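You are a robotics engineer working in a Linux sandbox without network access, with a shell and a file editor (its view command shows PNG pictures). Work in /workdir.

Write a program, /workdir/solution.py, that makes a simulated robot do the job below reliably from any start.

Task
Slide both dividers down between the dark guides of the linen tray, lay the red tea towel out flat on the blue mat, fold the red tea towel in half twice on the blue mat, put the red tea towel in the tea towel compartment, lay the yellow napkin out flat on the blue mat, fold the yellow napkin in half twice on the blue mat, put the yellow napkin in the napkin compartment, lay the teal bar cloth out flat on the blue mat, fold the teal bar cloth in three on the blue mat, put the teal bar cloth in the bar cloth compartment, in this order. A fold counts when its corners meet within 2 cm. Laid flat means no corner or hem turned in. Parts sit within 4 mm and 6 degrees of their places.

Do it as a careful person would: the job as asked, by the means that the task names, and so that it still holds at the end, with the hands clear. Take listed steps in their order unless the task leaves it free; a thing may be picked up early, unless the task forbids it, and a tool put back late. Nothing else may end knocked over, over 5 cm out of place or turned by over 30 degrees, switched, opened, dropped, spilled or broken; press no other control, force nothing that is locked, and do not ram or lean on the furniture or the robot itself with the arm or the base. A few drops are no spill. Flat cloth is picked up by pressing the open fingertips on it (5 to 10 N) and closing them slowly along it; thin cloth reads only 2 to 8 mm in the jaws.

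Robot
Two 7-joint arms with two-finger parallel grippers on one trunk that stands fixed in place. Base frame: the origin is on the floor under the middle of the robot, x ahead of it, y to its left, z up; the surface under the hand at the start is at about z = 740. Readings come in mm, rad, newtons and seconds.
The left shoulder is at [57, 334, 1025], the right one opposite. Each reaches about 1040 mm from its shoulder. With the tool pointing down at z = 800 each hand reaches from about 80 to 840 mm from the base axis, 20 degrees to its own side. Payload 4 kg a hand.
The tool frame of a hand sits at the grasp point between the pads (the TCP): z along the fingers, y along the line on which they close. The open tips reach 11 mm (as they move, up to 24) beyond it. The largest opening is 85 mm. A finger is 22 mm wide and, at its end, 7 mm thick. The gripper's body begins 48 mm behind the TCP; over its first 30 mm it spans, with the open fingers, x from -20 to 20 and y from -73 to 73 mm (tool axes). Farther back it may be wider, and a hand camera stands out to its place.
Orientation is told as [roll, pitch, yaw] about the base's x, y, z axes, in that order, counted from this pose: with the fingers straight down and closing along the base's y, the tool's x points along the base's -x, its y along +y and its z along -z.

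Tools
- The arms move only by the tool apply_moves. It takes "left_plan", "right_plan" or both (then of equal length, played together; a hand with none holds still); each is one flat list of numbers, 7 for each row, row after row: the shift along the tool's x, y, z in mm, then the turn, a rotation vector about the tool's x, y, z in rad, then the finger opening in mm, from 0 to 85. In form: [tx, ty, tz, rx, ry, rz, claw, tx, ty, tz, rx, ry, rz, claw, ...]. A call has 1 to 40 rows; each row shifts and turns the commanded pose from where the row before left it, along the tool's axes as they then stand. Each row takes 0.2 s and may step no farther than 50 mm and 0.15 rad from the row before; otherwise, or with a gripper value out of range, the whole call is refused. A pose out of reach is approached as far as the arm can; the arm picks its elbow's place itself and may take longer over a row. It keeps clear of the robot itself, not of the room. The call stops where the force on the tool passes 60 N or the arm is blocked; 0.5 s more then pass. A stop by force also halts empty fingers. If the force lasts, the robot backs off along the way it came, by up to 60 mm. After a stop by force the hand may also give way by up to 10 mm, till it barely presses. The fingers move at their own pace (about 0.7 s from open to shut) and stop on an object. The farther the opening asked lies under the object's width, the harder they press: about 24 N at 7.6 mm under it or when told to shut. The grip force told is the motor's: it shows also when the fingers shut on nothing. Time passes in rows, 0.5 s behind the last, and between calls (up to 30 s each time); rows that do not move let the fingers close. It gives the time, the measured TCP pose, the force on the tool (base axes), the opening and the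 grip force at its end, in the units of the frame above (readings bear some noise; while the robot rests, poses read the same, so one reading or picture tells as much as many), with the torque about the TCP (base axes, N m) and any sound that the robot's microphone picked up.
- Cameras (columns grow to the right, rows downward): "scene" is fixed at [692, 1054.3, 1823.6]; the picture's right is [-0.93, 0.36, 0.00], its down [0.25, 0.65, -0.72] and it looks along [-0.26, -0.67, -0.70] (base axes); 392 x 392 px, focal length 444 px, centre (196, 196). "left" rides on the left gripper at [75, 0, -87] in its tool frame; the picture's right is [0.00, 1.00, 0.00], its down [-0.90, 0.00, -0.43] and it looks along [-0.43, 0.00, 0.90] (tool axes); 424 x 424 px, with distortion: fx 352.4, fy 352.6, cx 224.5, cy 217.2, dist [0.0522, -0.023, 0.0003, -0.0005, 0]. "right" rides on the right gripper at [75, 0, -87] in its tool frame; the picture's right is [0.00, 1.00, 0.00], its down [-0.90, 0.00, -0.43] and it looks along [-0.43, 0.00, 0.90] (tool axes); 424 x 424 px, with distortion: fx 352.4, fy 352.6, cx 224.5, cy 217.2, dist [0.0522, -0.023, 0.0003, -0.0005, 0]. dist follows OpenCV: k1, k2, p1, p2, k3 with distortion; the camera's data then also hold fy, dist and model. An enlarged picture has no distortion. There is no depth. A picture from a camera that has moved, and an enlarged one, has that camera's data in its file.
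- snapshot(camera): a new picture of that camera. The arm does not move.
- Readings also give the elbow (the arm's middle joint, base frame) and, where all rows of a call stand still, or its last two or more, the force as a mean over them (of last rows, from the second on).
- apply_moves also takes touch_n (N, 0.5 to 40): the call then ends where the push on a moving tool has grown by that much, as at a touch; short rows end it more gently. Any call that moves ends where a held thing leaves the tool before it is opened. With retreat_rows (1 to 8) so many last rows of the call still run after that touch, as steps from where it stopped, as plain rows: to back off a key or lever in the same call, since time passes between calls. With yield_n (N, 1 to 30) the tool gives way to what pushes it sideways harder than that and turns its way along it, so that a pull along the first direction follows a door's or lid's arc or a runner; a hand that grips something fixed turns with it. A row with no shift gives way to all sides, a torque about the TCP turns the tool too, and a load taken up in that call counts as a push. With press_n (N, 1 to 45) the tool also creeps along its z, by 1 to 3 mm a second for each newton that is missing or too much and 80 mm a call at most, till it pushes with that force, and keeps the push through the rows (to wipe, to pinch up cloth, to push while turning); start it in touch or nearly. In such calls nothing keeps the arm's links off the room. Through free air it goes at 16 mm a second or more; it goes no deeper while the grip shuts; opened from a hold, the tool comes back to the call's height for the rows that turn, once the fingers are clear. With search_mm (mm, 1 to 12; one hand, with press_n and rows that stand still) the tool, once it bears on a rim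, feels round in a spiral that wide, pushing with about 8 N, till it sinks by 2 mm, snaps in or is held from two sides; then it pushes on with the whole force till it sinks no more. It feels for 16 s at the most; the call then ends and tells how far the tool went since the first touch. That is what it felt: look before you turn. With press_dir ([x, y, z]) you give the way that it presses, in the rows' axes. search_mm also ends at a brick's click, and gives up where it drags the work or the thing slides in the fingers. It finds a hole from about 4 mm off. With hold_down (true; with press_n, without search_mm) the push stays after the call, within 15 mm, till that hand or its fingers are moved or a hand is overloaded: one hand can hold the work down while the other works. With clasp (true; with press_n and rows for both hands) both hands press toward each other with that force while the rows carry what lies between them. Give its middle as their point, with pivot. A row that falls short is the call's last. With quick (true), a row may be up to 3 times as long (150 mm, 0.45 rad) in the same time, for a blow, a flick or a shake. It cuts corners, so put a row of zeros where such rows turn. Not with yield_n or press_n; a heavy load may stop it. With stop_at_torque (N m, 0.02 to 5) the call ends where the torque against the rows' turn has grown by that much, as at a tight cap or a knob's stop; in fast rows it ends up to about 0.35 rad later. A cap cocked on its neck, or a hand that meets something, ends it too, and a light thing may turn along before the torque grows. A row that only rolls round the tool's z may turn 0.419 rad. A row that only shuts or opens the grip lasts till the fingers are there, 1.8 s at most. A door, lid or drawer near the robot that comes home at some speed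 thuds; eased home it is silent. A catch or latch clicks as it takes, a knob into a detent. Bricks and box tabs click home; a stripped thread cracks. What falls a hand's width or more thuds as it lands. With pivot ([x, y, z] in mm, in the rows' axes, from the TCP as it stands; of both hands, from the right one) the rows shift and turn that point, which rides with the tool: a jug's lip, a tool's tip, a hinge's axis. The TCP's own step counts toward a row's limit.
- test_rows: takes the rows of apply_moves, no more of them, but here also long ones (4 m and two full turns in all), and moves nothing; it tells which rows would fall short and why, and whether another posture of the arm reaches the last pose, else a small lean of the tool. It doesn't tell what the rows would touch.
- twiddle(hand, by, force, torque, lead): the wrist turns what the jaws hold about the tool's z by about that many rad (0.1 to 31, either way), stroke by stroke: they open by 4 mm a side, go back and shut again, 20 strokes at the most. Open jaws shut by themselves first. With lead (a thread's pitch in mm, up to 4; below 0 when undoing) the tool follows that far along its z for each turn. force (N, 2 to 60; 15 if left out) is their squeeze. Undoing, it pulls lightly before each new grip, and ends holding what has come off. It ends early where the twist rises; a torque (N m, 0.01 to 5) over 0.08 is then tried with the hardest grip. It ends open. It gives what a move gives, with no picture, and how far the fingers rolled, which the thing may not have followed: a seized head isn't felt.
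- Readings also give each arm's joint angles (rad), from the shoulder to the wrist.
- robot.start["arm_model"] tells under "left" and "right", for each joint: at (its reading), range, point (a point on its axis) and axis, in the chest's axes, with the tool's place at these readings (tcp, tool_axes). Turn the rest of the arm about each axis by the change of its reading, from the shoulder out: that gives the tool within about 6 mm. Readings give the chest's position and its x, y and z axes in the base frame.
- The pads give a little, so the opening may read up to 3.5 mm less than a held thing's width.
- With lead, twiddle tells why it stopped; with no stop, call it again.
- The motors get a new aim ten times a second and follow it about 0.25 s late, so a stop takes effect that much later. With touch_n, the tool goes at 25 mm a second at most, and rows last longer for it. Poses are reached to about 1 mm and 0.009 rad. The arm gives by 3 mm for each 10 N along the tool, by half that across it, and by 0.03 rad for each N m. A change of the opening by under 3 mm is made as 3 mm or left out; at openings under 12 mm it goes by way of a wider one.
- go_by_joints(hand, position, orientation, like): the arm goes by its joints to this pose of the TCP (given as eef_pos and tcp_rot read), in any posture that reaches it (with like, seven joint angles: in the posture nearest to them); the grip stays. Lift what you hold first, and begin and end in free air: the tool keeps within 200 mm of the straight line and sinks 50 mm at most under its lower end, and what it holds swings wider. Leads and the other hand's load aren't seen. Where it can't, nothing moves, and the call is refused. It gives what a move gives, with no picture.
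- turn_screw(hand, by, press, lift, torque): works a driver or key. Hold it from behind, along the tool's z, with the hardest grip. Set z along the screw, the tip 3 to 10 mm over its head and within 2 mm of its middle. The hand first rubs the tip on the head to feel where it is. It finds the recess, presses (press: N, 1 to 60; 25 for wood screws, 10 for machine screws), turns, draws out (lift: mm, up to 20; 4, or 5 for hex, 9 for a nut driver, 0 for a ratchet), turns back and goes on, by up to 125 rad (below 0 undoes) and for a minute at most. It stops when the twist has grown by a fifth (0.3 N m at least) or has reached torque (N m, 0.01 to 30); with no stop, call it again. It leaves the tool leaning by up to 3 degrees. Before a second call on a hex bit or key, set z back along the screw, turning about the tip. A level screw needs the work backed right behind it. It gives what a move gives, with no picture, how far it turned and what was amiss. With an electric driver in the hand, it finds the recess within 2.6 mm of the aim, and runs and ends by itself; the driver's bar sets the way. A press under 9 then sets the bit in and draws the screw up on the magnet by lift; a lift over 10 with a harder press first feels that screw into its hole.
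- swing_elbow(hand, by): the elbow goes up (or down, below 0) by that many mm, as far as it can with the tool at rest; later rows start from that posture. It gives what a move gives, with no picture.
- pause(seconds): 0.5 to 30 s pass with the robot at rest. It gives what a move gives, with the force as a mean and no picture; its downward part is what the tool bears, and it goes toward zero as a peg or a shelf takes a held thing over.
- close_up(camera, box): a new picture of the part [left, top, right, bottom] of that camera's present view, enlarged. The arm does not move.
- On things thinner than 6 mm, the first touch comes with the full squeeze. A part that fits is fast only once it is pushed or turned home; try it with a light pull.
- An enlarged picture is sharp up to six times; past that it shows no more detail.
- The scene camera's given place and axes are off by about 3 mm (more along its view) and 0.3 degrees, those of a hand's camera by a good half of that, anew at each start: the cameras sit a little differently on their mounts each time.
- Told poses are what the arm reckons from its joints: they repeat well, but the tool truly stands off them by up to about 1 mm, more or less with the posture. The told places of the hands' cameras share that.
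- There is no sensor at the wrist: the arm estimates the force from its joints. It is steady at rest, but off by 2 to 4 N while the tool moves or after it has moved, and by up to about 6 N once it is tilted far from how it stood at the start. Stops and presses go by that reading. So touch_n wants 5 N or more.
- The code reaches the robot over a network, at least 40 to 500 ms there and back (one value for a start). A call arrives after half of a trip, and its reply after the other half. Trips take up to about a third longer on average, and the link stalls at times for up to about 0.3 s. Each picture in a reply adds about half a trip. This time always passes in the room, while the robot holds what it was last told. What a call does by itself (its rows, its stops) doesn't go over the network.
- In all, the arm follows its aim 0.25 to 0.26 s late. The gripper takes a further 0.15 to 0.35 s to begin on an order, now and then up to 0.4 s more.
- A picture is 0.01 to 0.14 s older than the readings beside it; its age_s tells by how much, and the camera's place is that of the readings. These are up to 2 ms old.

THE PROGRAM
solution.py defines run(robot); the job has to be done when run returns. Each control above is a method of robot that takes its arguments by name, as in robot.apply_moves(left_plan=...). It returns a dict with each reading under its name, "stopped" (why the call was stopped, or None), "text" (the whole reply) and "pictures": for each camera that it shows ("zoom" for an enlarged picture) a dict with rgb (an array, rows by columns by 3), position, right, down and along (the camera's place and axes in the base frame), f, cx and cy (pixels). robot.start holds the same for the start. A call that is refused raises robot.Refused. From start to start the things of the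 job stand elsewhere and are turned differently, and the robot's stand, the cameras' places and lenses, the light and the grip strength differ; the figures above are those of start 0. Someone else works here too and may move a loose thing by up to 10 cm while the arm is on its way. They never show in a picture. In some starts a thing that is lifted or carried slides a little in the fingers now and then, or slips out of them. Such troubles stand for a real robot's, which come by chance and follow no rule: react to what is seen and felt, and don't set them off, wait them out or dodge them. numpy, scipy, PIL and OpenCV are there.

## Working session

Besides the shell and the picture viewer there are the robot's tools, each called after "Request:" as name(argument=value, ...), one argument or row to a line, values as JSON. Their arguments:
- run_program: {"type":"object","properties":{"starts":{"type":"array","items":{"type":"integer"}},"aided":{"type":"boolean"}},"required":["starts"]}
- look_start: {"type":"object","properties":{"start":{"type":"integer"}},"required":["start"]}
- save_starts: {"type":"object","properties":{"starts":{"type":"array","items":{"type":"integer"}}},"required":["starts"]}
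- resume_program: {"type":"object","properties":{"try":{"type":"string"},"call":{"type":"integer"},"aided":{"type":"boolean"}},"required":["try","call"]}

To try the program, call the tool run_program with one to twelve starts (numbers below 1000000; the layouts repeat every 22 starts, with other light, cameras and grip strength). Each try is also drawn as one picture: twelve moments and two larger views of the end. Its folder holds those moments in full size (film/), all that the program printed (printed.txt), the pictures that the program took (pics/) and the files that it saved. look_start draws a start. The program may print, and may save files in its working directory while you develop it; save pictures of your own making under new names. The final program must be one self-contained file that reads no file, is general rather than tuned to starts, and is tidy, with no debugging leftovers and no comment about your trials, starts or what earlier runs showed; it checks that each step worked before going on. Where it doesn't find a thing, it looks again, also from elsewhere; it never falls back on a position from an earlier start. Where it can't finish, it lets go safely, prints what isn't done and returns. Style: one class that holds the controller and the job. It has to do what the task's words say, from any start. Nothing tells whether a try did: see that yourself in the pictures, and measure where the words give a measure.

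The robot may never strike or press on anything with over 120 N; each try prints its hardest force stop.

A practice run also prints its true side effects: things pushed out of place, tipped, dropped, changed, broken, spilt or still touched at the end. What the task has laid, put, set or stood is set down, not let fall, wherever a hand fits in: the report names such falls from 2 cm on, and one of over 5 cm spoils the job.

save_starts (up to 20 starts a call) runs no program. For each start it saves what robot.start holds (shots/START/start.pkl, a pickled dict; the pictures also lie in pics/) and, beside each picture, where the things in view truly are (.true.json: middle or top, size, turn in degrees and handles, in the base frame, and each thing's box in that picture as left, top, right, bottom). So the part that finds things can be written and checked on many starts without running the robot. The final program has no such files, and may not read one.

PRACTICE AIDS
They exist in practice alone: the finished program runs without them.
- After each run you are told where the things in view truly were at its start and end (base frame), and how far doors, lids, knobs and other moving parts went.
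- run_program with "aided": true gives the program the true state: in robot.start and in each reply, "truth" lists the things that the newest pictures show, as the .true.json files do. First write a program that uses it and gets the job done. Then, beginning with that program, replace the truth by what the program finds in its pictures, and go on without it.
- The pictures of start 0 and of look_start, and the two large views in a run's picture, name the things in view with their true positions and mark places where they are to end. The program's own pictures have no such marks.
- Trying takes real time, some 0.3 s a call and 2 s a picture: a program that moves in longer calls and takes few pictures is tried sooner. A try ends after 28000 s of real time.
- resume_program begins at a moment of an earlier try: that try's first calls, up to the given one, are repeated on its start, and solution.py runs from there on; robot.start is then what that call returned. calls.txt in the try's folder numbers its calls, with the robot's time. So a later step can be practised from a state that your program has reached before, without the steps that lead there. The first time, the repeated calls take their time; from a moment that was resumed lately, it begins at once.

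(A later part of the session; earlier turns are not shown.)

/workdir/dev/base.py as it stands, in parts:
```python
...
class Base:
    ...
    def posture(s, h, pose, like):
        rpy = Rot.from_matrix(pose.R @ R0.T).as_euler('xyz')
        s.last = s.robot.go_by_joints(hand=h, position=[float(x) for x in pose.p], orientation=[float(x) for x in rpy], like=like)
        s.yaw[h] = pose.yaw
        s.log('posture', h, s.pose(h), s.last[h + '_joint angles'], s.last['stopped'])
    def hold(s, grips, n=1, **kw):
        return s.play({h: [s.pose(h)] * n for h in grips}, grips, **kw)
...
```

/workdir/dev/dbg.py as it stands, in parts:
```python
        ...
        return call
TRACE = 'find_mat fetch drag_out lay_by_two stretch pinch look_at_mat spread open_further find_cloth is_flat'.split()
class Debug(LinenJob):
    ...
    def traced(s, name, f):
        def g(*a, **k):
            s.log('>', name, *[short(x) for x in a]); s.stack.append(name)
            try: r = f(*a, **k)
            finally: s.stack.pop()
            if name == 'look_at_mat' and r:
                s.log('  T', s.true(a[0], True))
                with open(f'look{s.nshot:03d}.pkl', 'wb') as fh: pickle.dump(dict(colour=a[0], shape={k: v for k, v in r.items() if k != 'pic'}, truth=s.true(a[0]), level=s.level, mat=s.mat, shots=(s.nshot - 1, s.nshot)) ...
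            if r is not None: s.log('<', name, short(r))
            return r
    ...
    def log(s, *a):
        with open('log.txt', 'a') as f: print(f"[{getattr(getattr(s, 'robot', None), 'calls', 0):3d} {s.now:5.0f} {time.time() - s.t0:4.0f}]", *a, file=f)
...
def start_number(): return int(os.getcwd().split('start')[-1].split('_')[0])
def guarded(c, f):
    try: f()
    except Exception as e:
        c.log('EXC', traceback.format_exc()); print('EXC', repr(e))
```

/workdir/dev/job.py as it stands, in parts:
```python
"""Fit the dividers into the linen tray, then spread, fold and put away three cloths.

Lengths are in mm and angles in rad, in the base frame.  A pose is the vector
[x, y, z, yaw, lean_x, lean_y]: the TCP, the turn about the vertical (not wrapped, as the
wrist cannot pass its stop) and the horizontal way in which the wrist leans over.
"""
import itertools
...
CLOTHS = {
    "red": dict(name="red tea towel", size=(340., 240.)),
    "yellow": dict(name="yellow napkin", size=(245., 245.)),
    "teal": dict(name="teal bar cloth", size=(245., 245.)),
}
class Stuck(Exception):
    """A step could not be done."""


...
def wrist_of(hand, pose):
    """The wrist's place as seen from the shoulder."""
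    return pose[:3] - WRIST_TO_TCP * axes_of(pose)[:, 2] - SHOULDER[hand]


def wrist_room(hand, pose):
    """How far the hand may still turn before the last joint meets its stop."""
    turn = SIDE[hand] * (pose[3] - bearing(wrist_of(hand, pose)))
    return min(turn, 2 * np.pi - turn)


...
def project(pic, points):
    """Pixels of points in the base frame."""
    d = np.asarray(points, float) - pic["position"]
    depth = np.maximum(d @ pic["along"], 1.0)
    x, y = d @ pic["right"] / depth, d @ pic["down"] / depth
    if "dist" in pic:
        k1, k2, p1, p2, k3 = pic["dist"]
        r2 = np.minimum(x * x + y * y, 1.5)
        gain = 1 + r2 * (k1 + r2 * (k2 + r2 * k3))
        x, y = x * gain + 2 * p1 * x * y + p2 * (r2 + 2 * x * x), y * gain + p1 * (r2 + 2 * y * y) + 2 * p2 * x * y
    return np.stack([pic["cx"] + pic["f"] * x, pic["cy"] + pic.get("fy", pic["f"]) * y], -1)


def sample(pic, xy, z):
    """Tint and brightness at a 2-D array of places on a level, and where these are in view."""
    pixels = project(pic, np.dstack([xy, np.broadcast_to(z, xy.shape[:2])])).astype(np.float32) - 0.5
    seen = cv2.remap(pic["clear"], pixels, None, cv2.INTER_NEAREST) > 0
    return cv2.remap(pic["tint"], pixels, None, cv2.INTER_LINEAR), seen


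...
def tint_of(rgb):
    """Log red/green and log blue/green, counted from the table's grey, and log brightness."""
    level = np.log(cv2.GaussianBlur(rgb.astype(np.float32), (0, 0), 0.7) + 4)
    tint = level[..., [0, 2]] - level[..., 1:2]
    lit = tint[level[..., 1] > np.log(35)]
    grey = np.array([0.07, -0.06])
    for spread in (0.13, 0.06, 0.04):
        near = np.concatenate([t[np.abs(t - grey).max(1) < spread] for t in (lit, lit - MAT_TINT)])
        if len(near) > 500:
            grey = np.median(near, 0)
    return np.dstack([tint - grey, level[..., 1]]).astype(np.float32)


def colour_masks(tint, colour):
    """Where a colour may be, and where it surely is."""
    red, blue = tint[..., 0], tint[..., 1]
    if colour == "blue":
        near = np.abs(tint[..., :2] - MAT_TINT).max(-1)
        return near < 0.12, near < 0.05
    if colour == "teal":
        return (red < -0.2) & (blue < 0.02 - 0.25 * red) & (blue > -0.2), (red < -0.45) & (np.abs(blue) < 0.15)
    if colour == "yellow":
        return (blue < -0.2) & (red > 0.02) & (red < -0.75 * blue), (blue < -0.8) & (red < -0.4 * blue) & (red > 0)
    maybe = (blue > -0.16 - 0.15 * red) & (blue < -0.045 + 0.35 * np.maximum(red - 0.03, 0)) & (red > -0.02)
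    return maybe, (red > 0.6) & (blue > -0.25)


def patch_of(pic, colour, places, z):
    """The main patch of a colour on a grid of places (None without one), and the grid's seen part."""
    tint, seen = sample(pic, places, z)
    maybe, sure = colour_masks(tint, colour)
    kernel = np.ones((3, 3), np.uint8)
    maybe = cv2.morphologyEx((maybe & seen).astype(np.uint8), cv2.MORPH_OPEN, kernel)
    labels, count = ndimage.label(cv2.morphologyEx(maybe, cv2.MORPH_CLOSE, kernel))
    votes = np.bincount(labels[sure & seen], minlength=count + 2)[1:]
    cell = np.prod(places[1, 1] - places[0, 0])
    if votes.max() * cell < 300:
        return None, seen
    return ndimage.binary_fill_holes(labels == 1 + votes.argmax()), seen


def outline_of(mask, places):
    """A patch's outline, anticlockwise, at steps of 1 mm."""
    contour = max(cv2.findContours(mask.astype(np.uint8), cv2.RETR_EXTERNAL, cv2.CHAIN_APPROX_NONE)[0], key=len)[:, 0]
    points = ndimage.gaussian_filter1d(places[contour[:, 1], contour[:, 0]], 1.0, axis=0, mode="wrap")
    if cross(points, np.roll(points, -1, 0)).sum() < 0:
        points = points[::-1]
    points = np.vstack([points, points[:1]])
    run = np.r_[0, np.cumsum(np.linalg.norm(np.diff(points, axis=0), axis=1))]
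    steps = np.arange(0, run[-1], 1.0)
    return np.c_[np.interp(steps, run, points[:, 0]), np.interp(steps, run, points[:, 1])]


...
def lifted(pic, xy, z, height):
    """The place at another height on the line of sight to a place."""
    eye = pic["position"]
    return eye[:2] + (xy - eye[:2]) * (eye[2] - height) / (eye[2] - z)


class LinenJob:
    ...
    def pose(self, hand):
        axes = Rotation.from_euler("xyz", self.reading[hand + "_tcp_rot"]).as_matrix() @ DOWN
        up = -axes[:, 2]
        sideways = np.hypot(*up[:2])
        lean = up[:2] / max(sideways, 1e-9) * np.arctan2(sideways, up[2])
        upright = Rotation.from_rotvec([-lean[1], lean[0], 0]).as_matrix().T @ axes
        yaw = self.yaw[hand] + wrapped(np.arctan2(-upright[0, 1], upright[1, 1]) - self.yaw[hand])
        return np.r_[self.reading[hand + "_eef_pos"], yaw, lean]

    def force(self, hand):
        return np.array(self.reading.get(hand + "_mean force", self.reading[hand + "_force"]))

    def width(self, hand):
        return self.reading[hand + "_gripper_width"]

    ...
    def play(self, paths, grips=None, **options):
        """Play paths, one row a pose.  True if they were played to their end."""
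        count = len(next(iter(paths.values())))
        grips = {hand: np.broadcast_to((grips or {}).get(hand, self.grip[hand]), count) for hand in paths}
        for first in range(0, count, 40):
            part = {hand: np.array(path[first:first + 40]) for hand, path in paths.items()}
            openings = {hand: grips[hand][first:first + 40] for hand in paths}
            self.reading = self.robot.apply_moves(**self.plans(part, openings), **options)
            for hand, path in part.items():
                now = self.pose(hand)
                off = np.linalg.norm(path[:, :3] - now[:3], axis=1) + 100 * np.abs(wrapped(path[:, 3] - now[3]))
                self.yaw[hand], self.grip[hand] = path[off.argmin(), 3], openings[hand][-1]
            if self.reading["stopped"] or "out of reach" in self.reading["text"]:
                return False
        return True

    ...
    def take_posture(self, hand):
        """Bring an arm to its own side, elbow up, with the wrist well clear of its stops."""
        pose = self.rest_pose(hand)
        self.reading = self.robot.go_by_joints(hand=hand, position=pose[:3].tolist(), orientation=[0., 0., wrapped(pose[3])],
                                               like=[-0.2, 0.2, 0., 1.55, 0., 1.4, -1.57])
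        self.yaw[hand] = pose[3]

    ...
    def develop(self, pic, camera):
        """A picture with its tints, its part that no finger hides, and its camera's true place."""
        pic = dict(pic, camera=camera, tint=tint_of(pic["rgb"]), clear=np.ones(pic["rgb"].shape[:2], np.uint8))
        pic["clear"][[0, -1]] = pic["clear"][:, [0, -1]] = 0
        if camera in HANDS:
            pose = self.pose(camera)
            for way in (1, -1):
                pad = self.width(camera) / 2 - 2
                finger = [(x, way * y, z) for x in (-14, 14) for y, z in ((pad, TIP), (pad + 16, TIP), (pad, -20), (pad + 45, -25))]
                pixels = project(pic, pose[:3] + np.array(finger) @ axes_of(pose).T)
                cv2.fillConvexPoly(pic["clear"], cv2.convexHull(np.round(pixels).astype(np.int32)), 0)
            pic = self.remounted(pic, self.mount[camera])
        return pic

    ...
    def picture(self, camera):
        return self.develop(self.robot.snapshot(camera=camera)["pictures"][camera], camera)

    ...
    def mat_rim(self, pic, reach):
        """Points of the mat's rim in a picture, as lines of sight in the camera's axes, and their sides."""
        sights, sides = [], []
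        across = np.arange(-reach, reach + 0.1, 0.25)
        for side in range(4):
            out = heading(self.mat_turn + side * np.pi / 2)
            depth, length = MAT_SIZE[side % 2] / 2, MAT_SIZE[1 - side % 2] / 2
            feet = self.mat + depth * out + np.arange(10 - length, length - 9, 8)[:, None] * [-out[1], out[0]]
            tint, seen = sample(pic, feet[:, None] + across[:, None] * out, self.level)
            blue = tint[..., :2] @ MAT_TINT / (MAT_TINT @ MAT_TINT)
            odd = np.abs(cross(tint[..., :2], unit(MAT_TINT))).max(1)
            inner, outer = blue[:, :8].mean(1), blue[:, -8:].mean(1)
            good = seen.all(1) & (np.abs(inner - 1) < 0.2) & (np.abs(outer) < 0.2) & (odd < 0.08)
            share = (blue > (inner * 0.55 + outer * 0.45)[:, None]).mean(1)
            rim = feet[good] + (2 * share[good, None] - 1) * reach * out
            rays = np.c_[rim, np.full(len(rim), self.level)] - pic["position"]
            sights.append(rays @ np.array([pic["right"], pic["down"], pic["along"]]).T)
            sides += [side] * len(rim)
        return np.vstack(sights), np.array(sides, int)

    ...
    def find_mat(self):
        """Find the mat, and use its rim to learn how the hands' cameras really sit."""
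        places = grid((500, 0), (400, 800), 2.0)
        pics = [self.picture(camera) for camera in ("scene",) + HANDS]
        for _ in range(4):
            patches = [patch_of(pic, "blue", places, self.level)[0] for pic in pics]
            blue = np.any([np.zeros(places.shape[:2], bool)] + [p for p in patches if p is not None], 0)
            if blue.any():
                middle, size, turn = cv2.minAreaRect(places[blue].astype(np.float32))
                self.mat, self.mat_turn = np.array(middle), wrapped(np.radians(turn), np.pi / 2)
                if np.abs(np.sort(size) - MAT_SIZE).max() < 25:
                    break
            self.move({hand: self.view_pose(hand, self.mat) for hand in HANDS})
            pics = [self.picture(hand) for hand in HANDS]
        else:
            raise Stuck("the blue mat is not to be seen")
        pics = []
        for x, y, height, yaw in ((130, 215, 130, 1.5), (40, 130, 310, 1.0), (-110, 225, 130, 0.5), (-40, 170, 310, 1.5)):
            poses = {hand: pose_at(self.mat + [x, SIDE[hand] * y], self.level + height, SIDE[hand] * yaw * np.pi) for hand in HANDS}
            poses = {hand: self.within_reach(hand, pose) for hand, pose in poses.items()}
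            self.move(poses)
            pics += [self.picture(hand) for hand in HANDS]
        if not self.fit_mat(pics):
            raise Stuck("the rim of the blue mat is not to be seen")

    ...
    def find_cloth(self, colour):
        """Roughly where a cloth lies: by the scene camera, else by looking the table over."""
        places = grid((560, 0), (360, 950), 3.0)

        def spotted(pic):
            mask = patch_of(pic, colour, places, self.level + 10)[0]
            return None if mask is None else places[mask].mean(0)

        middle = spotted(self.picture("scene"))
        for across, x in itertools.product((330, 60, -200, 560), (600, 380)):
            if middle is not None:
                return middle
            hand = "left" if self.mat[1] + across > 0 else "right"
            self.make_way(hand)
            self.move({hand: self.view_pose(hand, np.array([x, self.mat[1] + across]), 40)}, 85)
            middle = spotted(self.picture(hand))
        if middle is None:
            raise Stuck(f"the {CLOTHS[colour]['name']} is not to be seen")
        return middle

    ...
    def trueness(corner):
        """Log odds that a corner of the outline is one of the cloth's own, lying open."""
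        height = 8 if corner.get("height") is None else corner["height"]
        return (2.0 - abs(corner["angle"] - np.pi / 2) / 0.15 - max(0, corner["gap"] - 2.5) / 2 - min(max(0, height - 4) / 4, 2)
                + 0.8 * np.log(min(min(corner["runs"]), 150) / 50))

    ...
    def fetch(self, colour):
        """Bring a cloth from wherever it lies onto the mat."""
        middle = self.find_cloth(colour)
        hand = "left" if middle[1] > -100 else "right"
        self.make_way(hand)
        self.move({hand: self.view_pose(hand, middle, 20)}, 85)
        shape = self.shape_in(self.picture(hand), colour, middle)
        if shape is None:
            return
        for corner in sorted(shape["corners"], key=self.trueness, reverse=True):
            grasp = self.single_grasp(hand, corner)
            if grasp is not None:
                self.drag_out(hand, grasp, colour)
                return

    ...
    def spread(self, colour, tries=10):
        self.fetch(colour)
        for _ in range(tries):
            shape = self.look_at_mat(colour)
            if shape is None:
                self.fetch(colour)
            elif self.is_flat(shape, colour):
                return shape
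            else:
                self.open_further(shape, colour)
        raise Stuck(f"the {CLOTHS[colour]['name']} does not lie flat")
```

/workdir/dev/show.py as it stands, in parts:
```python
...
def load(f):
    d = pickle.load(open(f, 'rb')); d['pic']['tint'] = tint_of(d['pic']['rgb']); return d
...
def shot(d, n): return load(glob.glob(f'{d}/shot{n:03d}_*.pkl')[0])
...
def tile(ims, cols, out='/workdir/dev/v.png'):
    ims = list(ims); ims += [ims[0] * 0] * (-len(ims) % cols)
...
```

```bash
cd /workdir && cp dev/job.py dev/job_v1.py && cat > dev/p1_head.py <<'E'
"""Fit the dividers into the linen tray, then spread, fold and put away three cloths.

Lengths are in mm and angles in rad, in the base frame.  A pose is the vector
[x, y, z, yaw, lean_x, lean_y]: the place of the shut fingertips, the turn about the vertical
(not wrapped, as the wrist cannot pass its stop) and the way in which the wrist leans over.
"""
import itertools

import cv2
import numpy as np
from scipy import ndimage, optimize
from scipy.spatial.transform import Rotation

HANDS = ("left", "right")
SIDE = {"left": 1, "right": -1}
OTHER = {"left": "right", "right": "left"}
SHOULDER = {"left": np.array([58., 334., 1025.]), "right": np.array([58., -334., 1025.])}
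UPPER_ARM, FOREARM, HAND = 421.0, 314.0, 334.0
REACH = (270.0, 715.0)      # shoulder to wrist, with a margin
TIP = 24.5                  # shut fingertips beyond the TCP
DOWN = np.diag([-1., 1., -1.])
OUTWARD = 1.5 * np.pi       # yaw (times SIDE) with the camera on the hand's own side
# Balls that cover a hand: x, y, z from the fingertips along the tool's axes, and the radius.
HAND_BALLS = np.array([[0, 24, -10, 14], [0, -24, -10, 14], [0, 32, -50, 20], [0, -32, -50, 20], [0, 30, -90, 30],
                       [0, -30, -90, 30], [0, 0, -135, 45], [75, 0, -122, 36], [0, 0, -190, 46], [0, 0, -255, 46],
                       [0, 0, -HAND, 58]], float)
ARM_RADII = np.r_[HAND_BALLS[:, 3], [55.] * 4]

MAT_SIZE = np.array([360., 480.])
MAT_TINT = np.array([-0.27, 0.245])
CLOTHS = {
    "red": dict(name="red tea towel", size=(350., 255.)),
    "yellow": dict(name="yellow napkin", size=(265., 265.)),
    "teal": dict(name="teal bar cloth", size=(245., 245.)),
}


class Stuck(Exception):
    """A step could not be done."""


# ---------------------------------------------------------------------- geometry

def unit(v):
    v = np.asarray(v, float)
    return v / max(np.linalg.norm(v), 1e-9)


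def cross(a, b):
    return a[..., 0] * b[..., 1] - a[..., 1] * b[..., 0]


def normal(v):
    return np.array([-v[1], v[0]])


def heading(angle):
    return np.array([np.cos(angle), np.sin(angle)])


def bearing(v):
    return np.arctan2(v[1], v[0])


def wrapped(angle, period=2 * np.pi):
    return (angle + period / 2) % period - period / 2


def pose_at(xy, z, yaw, lean=(0., 0.)):
    return np.array([xy[0], xy[1], z, yaw, lean[0], lean[1]], float)


def at_height(pose, z):
    return pose_at(pose, z, pose[3], pose[4:])


def shifted(pose, by):
    return pose + np.r_[by, np.zeros(6 - len(by))]


def axes_of(pose):
    c, s = np.cos(pose[3]), np.sin(pose[3])
    return cv2.Rodrigues(np.array([-pose[5], pose[4], 0.]))[0] @ np.array([[-c, -s, 0], [-s, c, 0], [0, 0, -1.]])


def wrist_of(hand, pose):
    """The wrist's place as seen from the shoulder."""
    return pose[:3] - HAND * axes_of(pose)[:, 2] - SHOULDER[hand]


def wrist_room(hand, pose):
    """How far the hand may still turn before the last joint meets its stop."""
    turn = SIDE[hand] * (pose[3] - bearing(wrist_of(hand, pose)))
    return min(turn, 2 * np.pi - turn)


def yaws_across(hand, xy, across):
    """The yaws at which a hand's fingers close along a direction, the one with most room first."""
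    middle = bearing(np.asarray(xy) - SHOULDER[hand][:2]) + SIDE[hand] * np.pi
    best = middle + wrapped(bearing(across) - np.pi / 2 - middle, np.pi)
    return best, best - np.copysign(np.pi, best - middle)


def arm_of(hand, pose):
    """The middles of the balls that cover an arm, and by how many mm the pose overtaxes it."""
    axes = axes_of(pose)
    balls = pose[:3] + HAND_BALLS[:, :3] @ axes.T
    span = np.linalg.norm(balls[-1] - SHOULDER[hand])
    toward = (balls[-1] - SHOULDER[hand]) / span
    along = min((span ** 2 + UPPER_ARM ** 2 - FOREARM ** 2) / (2 * span), UPPER_ARM)
    elbow = SHOULDER[hand] + along * toward + np.sqrt(UPPER_ARM ** 2 - along ** 2) * unit([0, 0, 1] - toward[2] * toward)
    bend = np.arccos(np.clip(unit(balls[-1] - elbow) @ axes[:, 2], -1, 1))
    forearm = balls[-1] + np.outer([0.25, 0.5, 0.75, 1], elbow - balls[-1])
    return np.vstack([balls, forearm]), [REACH[0] - span, span - REACH[1], 200 * (bend - 1.92)]


def faults(poses):
    """By how many mm poses are out of reach, or bring the two arms too close together."""
    arms = [arm_of(hand, pose) for hand, pose in poses.items()]
    excess = [value for _, strains in arms for value in strains]
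    if len(arms) == 2:
        apart = np.linalg.norm(arms[0][0][:, None] - arms[1][0], axis=2) - ARM_RADII[:, None] - ARM_RADII
        excess.append(12 - apart.min())
    return np.maximum(excess, 0)


def eased(poses, rocking=1.0):
    """The poses, leaning as little as frees them of faults, and the cost of it (inf if nothing does).

    `rocking` weighs a lean that lifts one fingertip above the other."""
    def leaning(x):
        return {hand: pose + np.r_[0, 0, 0, 0, a * heading(pose[3]) + b / rocking * normal(heading(pose[3]))]
                for (hand, pose), (a, b) in zip(poses.items(), x.reshape(-1, 2))}

    x = np.zeros(2 * len(poses))
    if faults(poses).max() > 0:
        x = optimize.least_squares(lambda x: np.r_[x, faults(leaning(x)) / 2], x, max_nfev=25, xtol=1e-3, ftol=1e-3).x
    leant = leaning(x)
    room = min(wrist_room(hand, pose) for hand, pose in leant.items())
    if faults(leant).max() > 4 or room < 0.05 or np.abs(x).max() > (0.42 if rocking > 10 else 0.9):
        return leant, np.inf
    return leant, x @ x + max(0, 0.4 - room)


def eased_way(stations):
    """Ease each (poses, rocking) of a way; gives the poses and the summed cost."""
    way, total = [], 0.0
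    for poses, rocking in stations:
        poses, cost = eased(poses, rocking)
        way.append(poses)
        total += cost * (4 if rocking > 10 else 1)
        if total == np.inf:
            break
    return way, total


# ---------------------------------------------------------------------- pictures

def project(pic, points):
    """Pixels of points in the base frame."""
    d = np.asarray(points, float) - pic["position"]
    depth = np.maximum(d @ pic["along"], 1.0)
    x, y = d @ pic["right"] / depth, d @ pic["down"] / depth
    if "dist" in pic:
        k1, k2, p1, p2, k3 = pic["dist"]
        r2 = np.minimum(x * x + y * y, 1.5)
        gain = 1 + r2 * (k1 + r2 * (k2 + r2 * k3))
        x, y = x * gain + 2 * p1 * x * y + p2 * (r2 + 2 * x * x), y * gain + p1 * (r2 + 2 * y * y) + 2 * p2 * x * y
    return np.stack([pic["cx"] + pic["f"] * x, pic["cy"] + pic.get("fy", pic["f"]) * y], -1)


def sample(pic, xy, z):
    """Tint and brightness at a 2-D array of places on a level, and where these are in view."""
    pixels = project(pic, np.dstack([xy, np.broadcast_to(z, xy.shape[:2])])).astype(np.float32) - 0.5
    seen = cv2.remap(pic["clear"], pixels, None, cv2.INTER_NEAREST) > 0
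    return cv2.remap(pic["tint"], pixels, None, cv2.INTER_LINEAR), seen


def grid(middle, half, step=1.0):
    spans = [m + np.arange(-h, h, step) for m, h in zip(middle, np.broadcast_to(half, 2))]
    return np.dstack(np.meshgrid(*spans, indexing="ij"))


def tint_of(rgb):
    """Log red/green and log blue/green, counted from the table's grey, and log brightness."""
    level = np.log(cv2.GaussianBlur(rgb.astype(np.float32), (0, 0), 0.7) + 4)
    tint = level[..., [0, 2]] - level[..., 1:2]
    lit = tint[level[..., 1] > np.log(35)]
    grey = np.array([0.07, -0.06])
    for spread in (0.13, 0.06, 0.04):
        near = np.concatenate([t[np.abs(t - grey).max(1) < spread] for t in (lit, lit - MAT_TINT)])
        if len(near) > 500:
            grey = np.median(near, 0)
    return np.dstack([tint - grey, level[..., 1]]).astype(np.float32)


def colour_masks(tint, colour):
    """Where a colour may be, and where it surely is."""
    red, blue = tint[..., 0], tint[..., 1]
    if colour == "blue":
        near = np.abs(tint[..., :2] - MAT_TINT).max(-1)
        return near < 0.12, near < 0.05
    if colour == "teal":
        return (red < -0.2) & (blue < 0.02 - 0.25 * red) & (blue > -0.2), (red < -0.45) & (np.abs(blue) < 0.15)
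    if colour == "yellow":
        return (blue < -0.2) & (red > 0.02) & (red < -0.75 * blue), (blue < -0.8) & (red < -0.4 * blue) & (red > 0)
    maybe = (blue > -0.16 - 0.15 * red) & (blue < -0.045 + 0.35 * np.maximum(red - 0.03, 0)) & (red > -0.02)
    return maybe, (red > 0.6) & (blue > -0.25)


def main_part(mask, votes):
    """The joined part of a mask that holds most of the votes, with its holes filled."""
    labels, count = ndimage.label(mask)
    return ndimage.binary_fill_holes(labels == 1 + np.bincount(labels[votes], minlength=count + 2)[1:].argmax())


def patch_of(pic, colour, places, z):
    """The main patch of a colour on a grid of places (None without one), and the grid's seen part."""
    tint, seen = sample(pic, places, z)
    maybe, sure = colour_masks(tint, colour)
    step = places[1, 0, 0] - places[0, 0, 0]
    kernel = np.ones((3, 3), np.uint8)
    sure &= seen
    maybe &= seen & (cv2.distanceTransform((~sure).astype(np.uint8), cv2.DIST_L2, 3) * step < 24)
    maybe = cv2.morphologyEx(cv2.morphologyEx(maybe.astype(np.uint8), cv2.MORPH_OPEN, kernel), cv2.MORPH_CLOSE, kernel)
    patch = main_part(maybe, sure)
    return (patch if (patch & sure).sum() * step ** 2 > 300 else None), seen


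def outline_of(mask, places):
    """A patch's outline, anticlockwise, at steps of 1 mm."""
    contour = max(cv2.findContours(mask.astype(np.uint8), cv2.RETR_EXTERNAL, cv2.CHAIN_APPROX_NONE)[0], key=len)[:, 0]
    points = ndimage.gaussian_filter1d(places[contour[:, 1], contour[:, 0]], 1.0, axis=0, mode="wrap")
    if cross(points, np.roll(points, -1, 0)).sum() < 0:
        points = points[::-1]
    points = np.vstack([points, points[:1]])
    run = np.r_[0, np.cumsum(np.linalg.norm(np.diff(points, axis=0), axis=1))]
    steps = np.arange(0, run[-1], 1.0)
    return np.c_[np.interp(steps, run, points[:, 0]), np.interp(steps, run, points[:, 1])]


def corners_of(outline):
    """The outline's pointed places, each with its angle and the smooth runs that leave it."""
    count = len(outline)
    before, after = outline - np.roll(outline, 10, 0), np.roll(outline, -10, 0) - outline
    turn = np.arctan2(cross(before, after), (before * after).sum(1))
    corners = []
    for index in np.flatnonzero((turn > 0.6) & (turn == ndimage.maximum_filter1d(turn, 21, mode="wrap"))):
        lines, runs = [], []
        for way in (1, -1):
            edge = outline[(index + way * np.arange(max(40, min(400, count // 2)))) % count]
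            middle = edge[4:22].mean(0)
            along = np.linalg.svd(edge[4:22] - middle)[2][0]
            lines.append((middle, along * np.sign(along @ (edge[21] - edge[4]))))
            course = np.unwrap(bearing((edge[14:] - edge[4:-10]).T))
            kinks = np.flatnonzero((np.abs(course[10:] - course[:-10]) > 0.4) | (np.abs(course[10:] - course[5]) > 0.6))
            runs.append(kinks[0] + 19 if len(kinks) else len(edge))
        (first, ahead), (second, back) = lines
        angle = np.arctan2(cross(ahead, back), ahead @ back)
        if not 0.3 < angle < 2.6:
            continue
        tip = first + ahead * cross(second - first, back) / cross(ahead, back)
        gap = np.linalg.norm(outline[(index + np.arange(-6, 7)) % count] - tip, axis=1).min()
        corners.append(dict(index=index, tip=tip if gap < 4 else outline[index], angle=angle, gap=gap,
                            inward=unit(ahead + back), runs=runs, height=None))
    return corners


def lifted(pic, xy, z, height):
    """The place at another height on the line of sight to a place."""
    eye = pic["position"]
    return eye[:2] + (xy - eye[:2]) * (eye[2] - height) / (eye[2] - z)


def quad_of(outline):
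    """The four corners, anticlockwise, of the straight-sided figure that fits an outline, and the worst misfit."""
    quad = cv2.boxPoints(cv2.minAreaRect(outline.astype(np.float32))).astype(float)
    if cross(quad[1] - quad[0], quad[2] - quad[1]) < 0:
        quad = quad[::-1]
    for _ in range(2):
        sides = np.roll(quad, -1, 0) - quad
        off = np.array([cross(unit(side), outline - start) for start, side in zip(quad, sides)])
        lines = []
        for k in range(4):
            points = outline[np.abs(off).argmin(0) == k]
            if len(points) < 10:
                return quad, np.inf
            lines.append(cv2.fitLine(points.astype(np.float32), cv2.DIST_L1, 0, 0.01, 0.01).ravel().astype(float))
        quad = np.array([a[2:] + a[:2] * cross(b[2:] - a[2:], b[:2]) / cross(a[:2], b[:2])
                         for a, b in zip(np.roll(lines, 1, 0), lines)])
    return quad, np.abs(off).min(0).max()


E
cat > dev/p2_core.py <<'E'
class LinenJob:
    def __init__(self, robot):
        self.robot = robot
        self.reading = robot.start
        self.grip = {hand: 85.0 for hand in HANDS}
        self.mount = {hand: np.zeros(6) for hand in HANDS}
        self.mat = np.array([440., 0.])
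        self.mat_turn = 0.0
        self.level = 742.0
        self.random = np.random.default_rng(0)

    # ------------------------------------------------------------------ moving

    def pose(self, hand):
        axes = Rotation.from_euler("xyz", self.reading[hand + "_tcp_rot"]).as_matrix() @ DOWN
        up = -axes[:, 2]
        pose = pose_at(self.reading[hand + "_eef_pos"], 0, 0, unit(up[:2]) * np.arctan2(np.hypot(*up[:2]), up[2]))
        pose[:3] = self.reading[hand + "_eef_pos"] - TIP * up
        closing = DOWN @ axes_of(pose).T @ axes[:, 1]
        by_joint = bearing(wrist_of(hand, pose)) + SIDE[hand] * (np.pi - self.reading[hand + "_joint angles"][6])
        pose[3] = by_joint + wrapped(bearing(closing) - np.pi / 2 - by_joint)
        return pose

    def poses(self, hands=HANDS):
        return {hand: self.pose(hand) for hand in hands}

    def force(self, hand):
        return np.array(self.reading.get(hand + "_mean force", self.reading[hand + "_force"]))

    def width(self, hand):
        return self.reading[hand + "_gripper_width"]

    def play(self, path, grips=None, **options):
        """Play a list of poses for one or both hands, one row each.  True if it was played to its end."""
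        for first in range(0, len(path), 40):
            plans = {}
            for hand in path[0]:
                rows, last = [], self.pose(hand)
                for number, poses in enumerate(path[first:first + 40], first):
                    axes, then = axes_of(last), axes_of(poses[hand])
                    shift = poses[hand][:3] - TIP * then[:, 2] - last[:3] + TIP * axes[:, 2]
                    if grips is not None:
                        self.grip[hand] = np.broadcast_to(grips, len(path))[number]
                    rows += [*axes.T @ shift, *Rotation.from_matrix(axes.T @ then).as_rotvec(), self.grip[hand]]
                    last = poses[hand]
                plans[hand + "_plan"] = [float(value) for value in rows]
            self.reading = self.robot.apply_moves(**plans, **options)
            if self.reading["stopped"] or "out of reach" in self.reading["text"]:
                return False
        return True

    def path_through(self, stations, step=44.0):
        """Evenly paced rows from where the hands are, straight from station to station."""
        path = [self.poses(stations[0])]
        for station in stations:
            last = path[-1]
            changes = [station[hand] - last[hand] for hand in station]
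            count = int(np.ceil(max(max(np.linalg.norm(c[:3]) / step, np.linalg.norm(c[3:]) / 0.135, 1) for c in changes)))
            path += [{hand: last[hand] + (station[hand] - last[hand]) * (k + 1) / count for hand in station} for k in range(count)]
        return path[1:]

    def move(self, *stations, grip=None, step=44.0, **options):
        return self.play(self.path_through(stations, step), grip, **options)

    def nudge(self, hands, by, **options):
        return self.move({hand: shifted(self.pose(hand), by) for hand in hands}, **options)

    def set_fingers(self, hands, *openings, **options):
        self.play([self.poses(hands)] * len(openings), openings, **options)

    def rest_pose(self, hand):
        return pose_at((400, SIDE[hand] * 400 + SIDE[hand] * max(0, SIDE[hand] * self.mat[1])), self.level + 300, SIDE[hand] * OUTWARD)

    def travel(self, goals, grip=None):
        """Take the hands to their goals, clear of the table's things and of each other; a hand with none makes way."""
        safe = self.level + 95
        now = self.poses()
        rest = {hand: self.rest_pose(hand) for hand in HANDS}
        raised = {hand: at_height(pose, max(pose[2], safe)) for hand, pose in now.items()}
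        ends = [dict(raised, **goals), dict(rest, **goals)] if len(goals) == 1 else [goals]
        routes = []
        for end in ends:
            over = {hand: at_height(pose, max(pose[2], safe)) for hand, pose in end.items()}
            detours = [[]] + [[dict(raised, **{hand: over[hand]})] for hand in HANDS]
            detours += [[dict(raised, **{hand: rest[hand]}), dict(over, **{hand: rest[hand]})] for hand in HANDS] + [[rest]]
            routes += [[raised] + detour + [over, end] for detour in detours]
        worst = []
        for route in routes:
            kept = [s for s, last in zip(route, [now] + route) if max(np.abs(s[h] - last[h]).max() for h in HANDS) > 0.01]
            path = self.path_through(kept or [now])
            worst.append((max(faults(poses)[-1] for poses in path), len(worst), path))
            if worst[-1][0] < 6:
                break
        path = min(worst, key=lambda entry: entry[:2])[2]
        if not self.play(path, grip) and not self.reading["stopped"]:
            self.move(path[-1], grip=grip)
        return all(np.linalg.norm(self.pose(hand)[:3] - goal[:3]) < 5 for hand, goal in goals.items())

    def take_posture(self, hand):
        """Bring an arm to its own side, elbow up, with the wrist well clear of its stops."""
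        pose = self.rest_pose(hand)
        self.reading = self.robot.go_by_joints(hand=hand, position=(pose[:3] + [0, 0, TIP]).tolist(),
                                               orientation=[0., 0., wrapped(pose[3])], like=[-0.2, 0.2, 0., 1.55, 0., 1.4, -1.57])

    # ------------------------------------------------------------------ seeing

    def develop(self, pic, camera):
        """A picture with its tints, its part that no finger hides, and its camera's true place."""
        pic = dict(pic, camera=camera, tint=tint_of(pic["rgb"]), clear=np.ones(pic["rgb"].shape[:2], np.uint8))
        pic["clear"][[0, -1]] = pic["clear"][:, [0, -1]] = 0
        if camera in HANDS:
            pose = self.pose(camera)
            for way in (1, -1):
                pad = self.width(camera) / 2 - 2
                finger = [(x, way * y, z) for x in (-14, 14) for y, z in ((pad, 0), (pad + 16, 0), (pad, -45), (pad + 45, -50))]
                pixels = project(pic, pose[:3] + np.array(finger) @ axes_of(pose).T)
                cv2.fillConvexPoly(pic["clear"], cv2.convexHull(np.round(pixels).astype(np.int32)), 0)
            pic = self.remounted(pic, self.mount[camera])
        return pic

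    @staticmethod
    def remounted(pic, error):
        axes = np.array([pic["right"], pic["down"], pic["along"]]).T
        right, down, along = (axes @ Rotation.from_rotvec(error[3:] / 1000).as_matrix()).T
        return dict(pic, position=pic["position"] + axes @ error[:3], right=right, down=down, along=along)

    def picture(self, camera):
        return self.develop(self.robot.snapshot(camera=camera)["pictures"][camera], camera)

    def view_poses(self, hands, middle, apart=105.0, height=330.0):
        """Poses high over a place, from which each camera looks in from its hand's own side."""
        return eased({hand: pose_at(middle + [0, SIDE[hand] * apart], self.level + height, SIDE[hand] * OUTWARD) for hand in hands})[0]

    def mat_rim(self, pic, reach):
        """Points of the mat's rim in a picture, as lines of sight in the camera's axes, and their sides."""
        sights, sides = [], []
        across = np.arange(-reach, reach + 0.1, 0.25)
        for side in range(4):
            out = heading(self.mat_turn + side * np.pi / 2)
            depth, length = MAT_SIZE[side % 2] / 2, MAT_SIZE[1 - side % 2] / 2
            feet = self.mat + depth * out + np.arange(10 - length, length - 9, 8)[:, None] * normal(out)
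            tint, seen = sample(pic, feet[:, None] + across[:, None] * out, self.level)
            blue = tint[..., :2] @ MAT_TINT / (MAT_TINT @ MAT_TINT)
            odd = np.abs(cross(tint[..., :2], unit(MAT_TINT))).max(1)
            inner, outer = blue[:, :8].mean(1), blue[:, -8:].mean(1)
            good = seen.all(1) & (np.abs(inner - 1) < 0.2) & (np.abs(outer) < 0.2) & (odd < 0.08)
            share = (blue > (inner * 0.55 + outer * 0.45)[:, None]).mean(1)
            rim = feet[good] + (2 * share[good, None] - 1) * reach * out
            rays = np.c_[rim, np.full(len(rim), self.level)] - pic["position"]
            sights.append(rays @ np.array([pic["right"], pic["down"], pic["along"]]).T)
            sides += [side] * len(rim)
        return np.vstack(sights), np.array(sides, int)

    def fit_mat(self, pics):
        """Fit the mat's place, and how each hand's camera sits on its mount, to the mat's rim."""
        for reach in (14, 5):
            rims = [self.mat_rim(self.remounted(pic, self.mount[pic["camera"]]), reach) for pic in pics]

            def misfit(x):
                errors = [x[3:4] / 3, x[4:] / np.tile([0.5] * 3 + [0.8] * 3, 2)]
                for pic, (sights, sides) in zip(pics, rims):
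                    cam = self.remounted(pic, x[4:].reshape(2, 6)[HANDS.index(pic["camera"])])
                    rays = sights @ np.array([cam["right"], cam["down"], cam["along"]])
                    out = heading(x[2] / 1000 + sides * np.pi / 2).T
                    from_outside = out @ (cam["position"][:2] - x[:2]) > MAT_SIZE[sides % 2] / 2
                    drop = self.level - 2 * from_outside - cam["position"][2]
                    points = cam["position"][:2] + rays[:, :2] * (drop / rays[:, 2])[:, None]
                    blur = x[3] * drop / 400
                    errors.append((((points - x[:2]) * out).sum(1) - MAT_SIZE[sides % 2] / 2 - blur) / 1.5)
                return np.concatenate(errors)

            if len(set(np.concatenate([sides for _, sides in rims]))) < 3:
                return False
            guess = np.r_[self.mat, self.mat_turn * 1000, 0, self.mount["left"], self.mount["right"]]
            x = optimize.least_squares(misfit, guess, loss="soft_l1").x
            self.mat, self.mat_turn = x[:2], x[2] / 1000
            self.mount = dict(zip(HANDS, x[4:].reshape(2, 6)))
        return True

    def feel_level(self):
        """Learn the mat's height by setting both hands' fingertips on it."""
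        poses = {hand: pose_at(self.mat + [0, SIDE[hand] * 90], self.level + 25, SIDE[hand] * OUTWARD) for hand in HANDS}
        self.travel(poses, 20)
        self.set_fingers(HANDS, *[20] * 14, press_n=8)
        pressed = [self.pose(hand)[2] for hand in HANDS if self.force(hand)[2] > 5]
        if pressed:
            self.level = min(pressed) + 0.5

    def find_mat(self):
        """Find the mat, and use its rim to learn how the hands' cameras really sit."""
        places = grid((500, 0), (400, 800), 2.0)
        pics = [self.picture(camera) for camera in ("scene",) + HANDS]
        for _ in range(4):
            patches = [patch_of(pic, "blue", places, self.level)[0] for pic in pics]
            blue = np.any([np.zeros(places.shape[:2], bool)] + [p for p in patches if p is not None], 0)
            if blue.any():
                middle, size, turn = cv2.minAreaRect(places[blue].astype(np.float32))
                self.mat, self.mat_turn = np.array(middle), wrapped(np.radians(turn), np.pi / 2)
                if np.abs(np.sort(size) - MAT_SIZE).max() < 25:
                    break
            self.travel(self.view_poses(HANDS, self.mat))
            pics = [self.picture(hand) for hand in HANDS]
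        else:
            raise Stuck("the blue mat is not to be seen")
        self.feel_level()
        pics = []
        for x, y, height, yaw in ((130, 215, 105, 1.5), (40, 130, 285, 1.0), (-110, 225, 105, 0.5), (-40, 170, 285, 1.5)):
            poses = {hand: pose_at(self.mat + [x, SIDE[hand] * y], self.level + height, SIDE[hand] * yaw * np.pi) for hand in HANDS}
            self.travel(eased(poses)[0], 85)
            pics += [self.picture(hand) for hand in HANDS]
        if not self.fit_mat(pics):
            raise Stuck("the rim of the blue mat is not to be seen")

    def on_mat(self, points, margin=0.0):
        offsets = np.atleast_2d(points) - self.mat
        along = heading(self.mat_turn)
        return (np.abs(np.c_[offsets @ along, offsets @ normal(along)]) < MAT_SIZE / 2 + margin).all()

    def shape_in(self, pics, colour, middle):
        """A cloth's outline and corners where all the pictures agree on it, or None."""
        places = grid(middle, 300)
        views = [(pic, *patch_of(pic, colour, places, self.level + 2)) for pic in pics]
        views = [view for view in views if view[1] is not None]
        if not views:
            return None
        seen = np.any([seen for _, _, seen in views], 0)
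        mask = seen & np.all([patch | ~ndimage.binary_erosion(seen, iterations=3) for _, patch, seen in views], 0)
        mask &= np.any([patch for _, patch, _ in views], 0)
        if mask.sum() < 1000:
            return None
        mask = main_part(mask, mask)
        seen[[0, -1]] = seen[:, [0, -1]] = False
        outline = outline_of(mask, places)
        shape = dict(outline=outline, corners=corners_of(outline), area=mask.sum(), middle=places[mask].mean(0),
                     whole=not (mask & ndimage.binary_dilation(~seen, iterations=4)).any())
        if len(views) == 2:
            self.gauge_heights(shape["corners"], [(pic, corners_of(outline_of(patch, places))) for pic, patch, _ in views])
        return shape

    def gauge_heights(self, corners, views):
        """Give a height to each corner that both views show."""
        heights = np.arange(-4, 45, 0.5)
        for corner in corners:
            rays = []
            for pic, twins in views:
                twins = [t for t in twins if t["inward"] @ corner["inward"] > 0.7 and np.linalg.norm(t["tip"] - corner["tip"]) < 25]
                if twins:
                    tip = min((t["tip"] for t in twins), key=lambda tip: np.linalg.norm(tip - corner["tip"]))
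                    rays.append(lifted(pic, tip, self.level + 2, self.level + heights[:, None]))
            if len(rays) == 2:
                apart = np.linalg.norm(rays[0] - rays[1], axis=1)
                if apart.min() < 5:
                    corner["height"] = heights[apart.argmin()]

    def find_cloth(self, colour):
        """Roughly where a cloth lies: by the scene camera, else by looking the table over."""
        places = grid((560, 0), (360, 950), 3.0)

        def spotted(pic):
            mask = patch_of(pic, colour, places, self.level + 10)[0]
            return None if mask is None else places[mask].mean(0)

        middle = spotted(self.picture("scene"))
        for across, x in itertools.product((330, 60, -200, 560), (600, 380)):
            if middle is not None:
                return middle
            hand = "left" if self.mat[1] + across > 0 else "right"
            self.travel(self.view_poses([hand], np.array([x, self.mat[1] + across]), 40), 85)
            middle = spotted(self.picture(hand))
        if middle is None:
            raise Stuck(f"the {CLOTHS[colour]['name']} is not to be seen")
        return middle

    def look_at_mat(self, colour):
        """The shape of a cloth that lies on the mat, from both hands' cameras; None if it is not there."""
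        middle = self.mat
        for _ in range(2):
            self.travel(self.view_poses(HANDS, middle), 85)
            shape = self.shape_in([self.picture(hand) for hand in HANDS], colour, middle)
            if shape is None or not self.on_mat(shape["middle"]):
                return None
            if shape["whole"]:
                break
            middle = shape["middle"]
        return shape

E
cat > dev/p3_cloth.py <<'E'
    # ------------------------------------------------------------------ handling cloth

    def pinch(self, poses, opening=30.0, lift=(0, 0, 30)):
        """Pinch the cloth at the given poses and raise it a little.  True if every hand has it."""
        over = eased({hand: at_height(pose, self.level + 60) for hand, pose in poses.items()}, 20)[0]
        if not self.travel(over, opening):
            return False
        low = {hand: at_height(pose, self.level + 7 + 11 * np.sin(np.linalg.norm(pose[4:]))) for hand, pose in poses.items()}
        if not self.move(low, step=28):
            return False
        self.set_fingers(poses, *[opening] * 4, opening / 2, 0, press_n=8)
        self.nudge(poses, lift)
        return self.holds(poses)

    def holds(self, hands):
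        return all(self.width(hand) > 0.6 for hand in hands)

    def let_go(self, hands, opening=36.0, away=(0, 0)):
        """Open the fingers, brush the hem flat along `away`, and rise."""
        self.set_fingers(hands, opening)
        now = self.poses(hands)
        brushed = {hand: shifted(pose, away) for hand, pose in now.items()}
        risen = {hand: shifted(pose, [0, 0, 60]) for hand, pose in brushed.items()}
        path = self.path_through([brushed], 12) if np.any(away) else []
        self.play(path + [{hand: (brushed[hand] + risen[hand]) / 2 for hand in hands}, risen])

    def give_up_hold(self, hands):
        """Set down whatever the hands still hold, and let go."""
        lowered = {hand: at_height(self.pose(hand), self.level + 15) if self.holds([hand]) else self.pose(hand) for hand in hands}
        self.move(lowered, step=30)
        self.let_go(hands)

    def plan_drag(self, hand, spot, across, colour):
        """A way to pinch one spot, let the cloth hang from it and trail it out along the mat, with its cost."""
        length = np.hypot(*CLOTHS[colour]["size"]) - 10
        end = self.mat + [30, -SIDE[hand] * min(length / 2, 195)]
        top = end + [0, SIDE[hand] * (length + 20)]
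        options = []
        for yaw in yaws_across(hand, spot, across):
            stations = [(pose_at(spot, self.level, yaw), 20), (pose_at(spot, self.level + 60, yaw), 20),
                        (pose_at((3 * spot + top) / 4, self.level + 0.7 * length, yaw), 1),
                        (pose_at(top, self.level + length + 10, SIDE[hand] * np.pi), 1),
                        (pose_at((top + end) / 2, self.level + length / 2 + 10, SIDE[hand] * np.pi), 1),
                        (pose_at(end, self.level + 10, SIDE[hand] * np.pi), 1.5)]
            options.append(eased_way([({hand: pose}, rocking) for pose, rocking in stations]))
        return min(options, key=lambda option: option[1])

    def drag_out(self, way):
        hands = list(way[0])
        self.travel({OTHER[hands[0]]: self.rest_pose(OTHER[hands[0]])})
        if self.pinch(way[0], 40) and self.move(*way[2:4]) and self.move(*way[4:], step=38):
            self.let_go(hands)
            return True
        self.give_up_hold(hands)
        return False

    def plan_lay(self, spots, inward, depth, span):
        """A way to lift a cloth by two spots, hold them `span` apart and trail it down on the mat, with its cost."""
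        options = []
        for left, right in (spots, spots[::-1]):
            line, centre = left - right, (left + right) / 2
            turn = wrapped(bearing(line) - np.pi / 2)
            if abs(turn) > 2.1:
                continue
            trail = np.sign(cross(inward, line))
            end = np.array([self.mat[0] - trail * min(depth / 2 - 22, 140), self.mat[1] - np.clip(self.mat[1], -40, 40)])
            top = end + [trail * min(depth + 15, 390), 0]
            slack = np.linalg.norm(line) - 4
            keys = [(centre, 0, 1, slack + 4, 20), (centre, 60, 1, slack + 4, 20),
                    ((2 * centre + top) / 3, depth * 0.6, 0.75, slack, 1), ((centre + 2 * top) / 3, depth * 0.9, 0.35, slack, 1),
                    (top, depth + 5, 0, slack, 1), (top, depth + 5, 0, span, 1),
                    ((top + end) / 2, depth / 2 + 5, 0, span, 1), (end, 6, 0, span, 4)]
            for inner in itertools.product((0, 1), repeat=2):
                stations = [({hand: pose_at(middle + SIDE[hand] * apart / 2 * heading(np.pi / 2 + turn * share), self.level + height,
                                            SIDE[hand] * (OUTWARD - np.pi * inside) + turn * share)
                              for hand, inside in zip(HANDS, inner)}, rocking) for middle, height, share, apart, rocking in keys]
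                if min(wrist_room(h, p) for poses, _ in stations for h, p in poses.items()) > 0 and slack > 40 + 60 * sum(inner):
                    way, cost = eased_way(stations)
                    options.append((way, cost + 0.1 * abs(turn) + 0.1 * sum(inner)))
                    if cost < 0.05:
                        break
        return min(options, key=lambda option: option[1], default=(None, np.inf))

    def tension(self):
        line = unit(self.pose("left")[:2] - self.pose("right")[:2])
        return (self.force("right") - self.force("left"))[:2] @ line / 2

    def stretch(self, longest):
        """Part the hands till the cloth between them is just taut; gives how far apart they are then."""
        def parted(by):
            return {hand: shifted(self.pose(hand), [0, SIDE[hand] * by / 2]) for hand in HANDS}

        for _ in range(3):
            room = longest - (self.pose("left")[1] - self.pose("right")[1])
            if room < 5 or self.move(parted(room), step=5, touch_n=5) or self.tension() > 1.8 or not self.holds(HANDS):
                break
        return self.pose("left")[1] - self.pose("right")[1] - 1.5 * np.clip(self.tension(), 0, 14) - 2

    def lay_by_two(self, way, opening, longest=None):
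        """Follow a way from plan_lay; with `longest`, the span is found by pulling."""
        if self.pinch(way[0], opening) and self.move(*way[2:6]):
            if longest:
                more = self.stretch(longest) - (way[5]["left"][1] - way[5]["right"][1])
                way = way[:5] + [eased({hand: shifted(pose_at(pose, pose[2], pose[3]), [0, SIDE[hand] * more / 2])
                                        for hand, pose in poses.items()}, 2)[0] for poses in way[5:]]
            if self.move(*way[5:], step=34):
                self.let_go(HANDS)
                return True
        self.give_up_hold(HANDS)
        return False

    # ------------------------------------------------------------------ spreading

    @staticmethod
    def trueness(corner):
        """Log odds that a corner of the outline is one of the cloth's own, lying open."""
        height = 8 if corner["height"] is None else corner["height"]
        return (2.0 - max(0, abs(corner["angle"] - np.pi / 2) - 0.08) / 0.13 - max(0, corner["gap"] - 2.5) / 2
                - min(max(0, height - 4) / 4, 2) + 0.6 * np.log(min(min(corner["runs"]), 150) / 50))

    def flat_quad(self, shape, colour):
        """The corners of a cloth that lies flat on the mat, else None."""
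        quad, misfit = quad_of(shape["outline"])
        sides = np.sort(np.linalg.norm(quad - np.roll(quad, 1, 0), axis=1))
        blunt = max(np.linalg.norm(shape["outline"] - corner, axis=1).min() for corner in quad)
        wanted = np.repeat(CLOTHS[colour]["size"][::-1], 2)
        flat = shape["whole"] and misfit < 7 and blunt < 7 and np.abs(sides - wanted).max() < 13 and self.on_mat(quad, 3)
        return quad if flat else None

    def drag_by_corner(self, shape, colour, hands):
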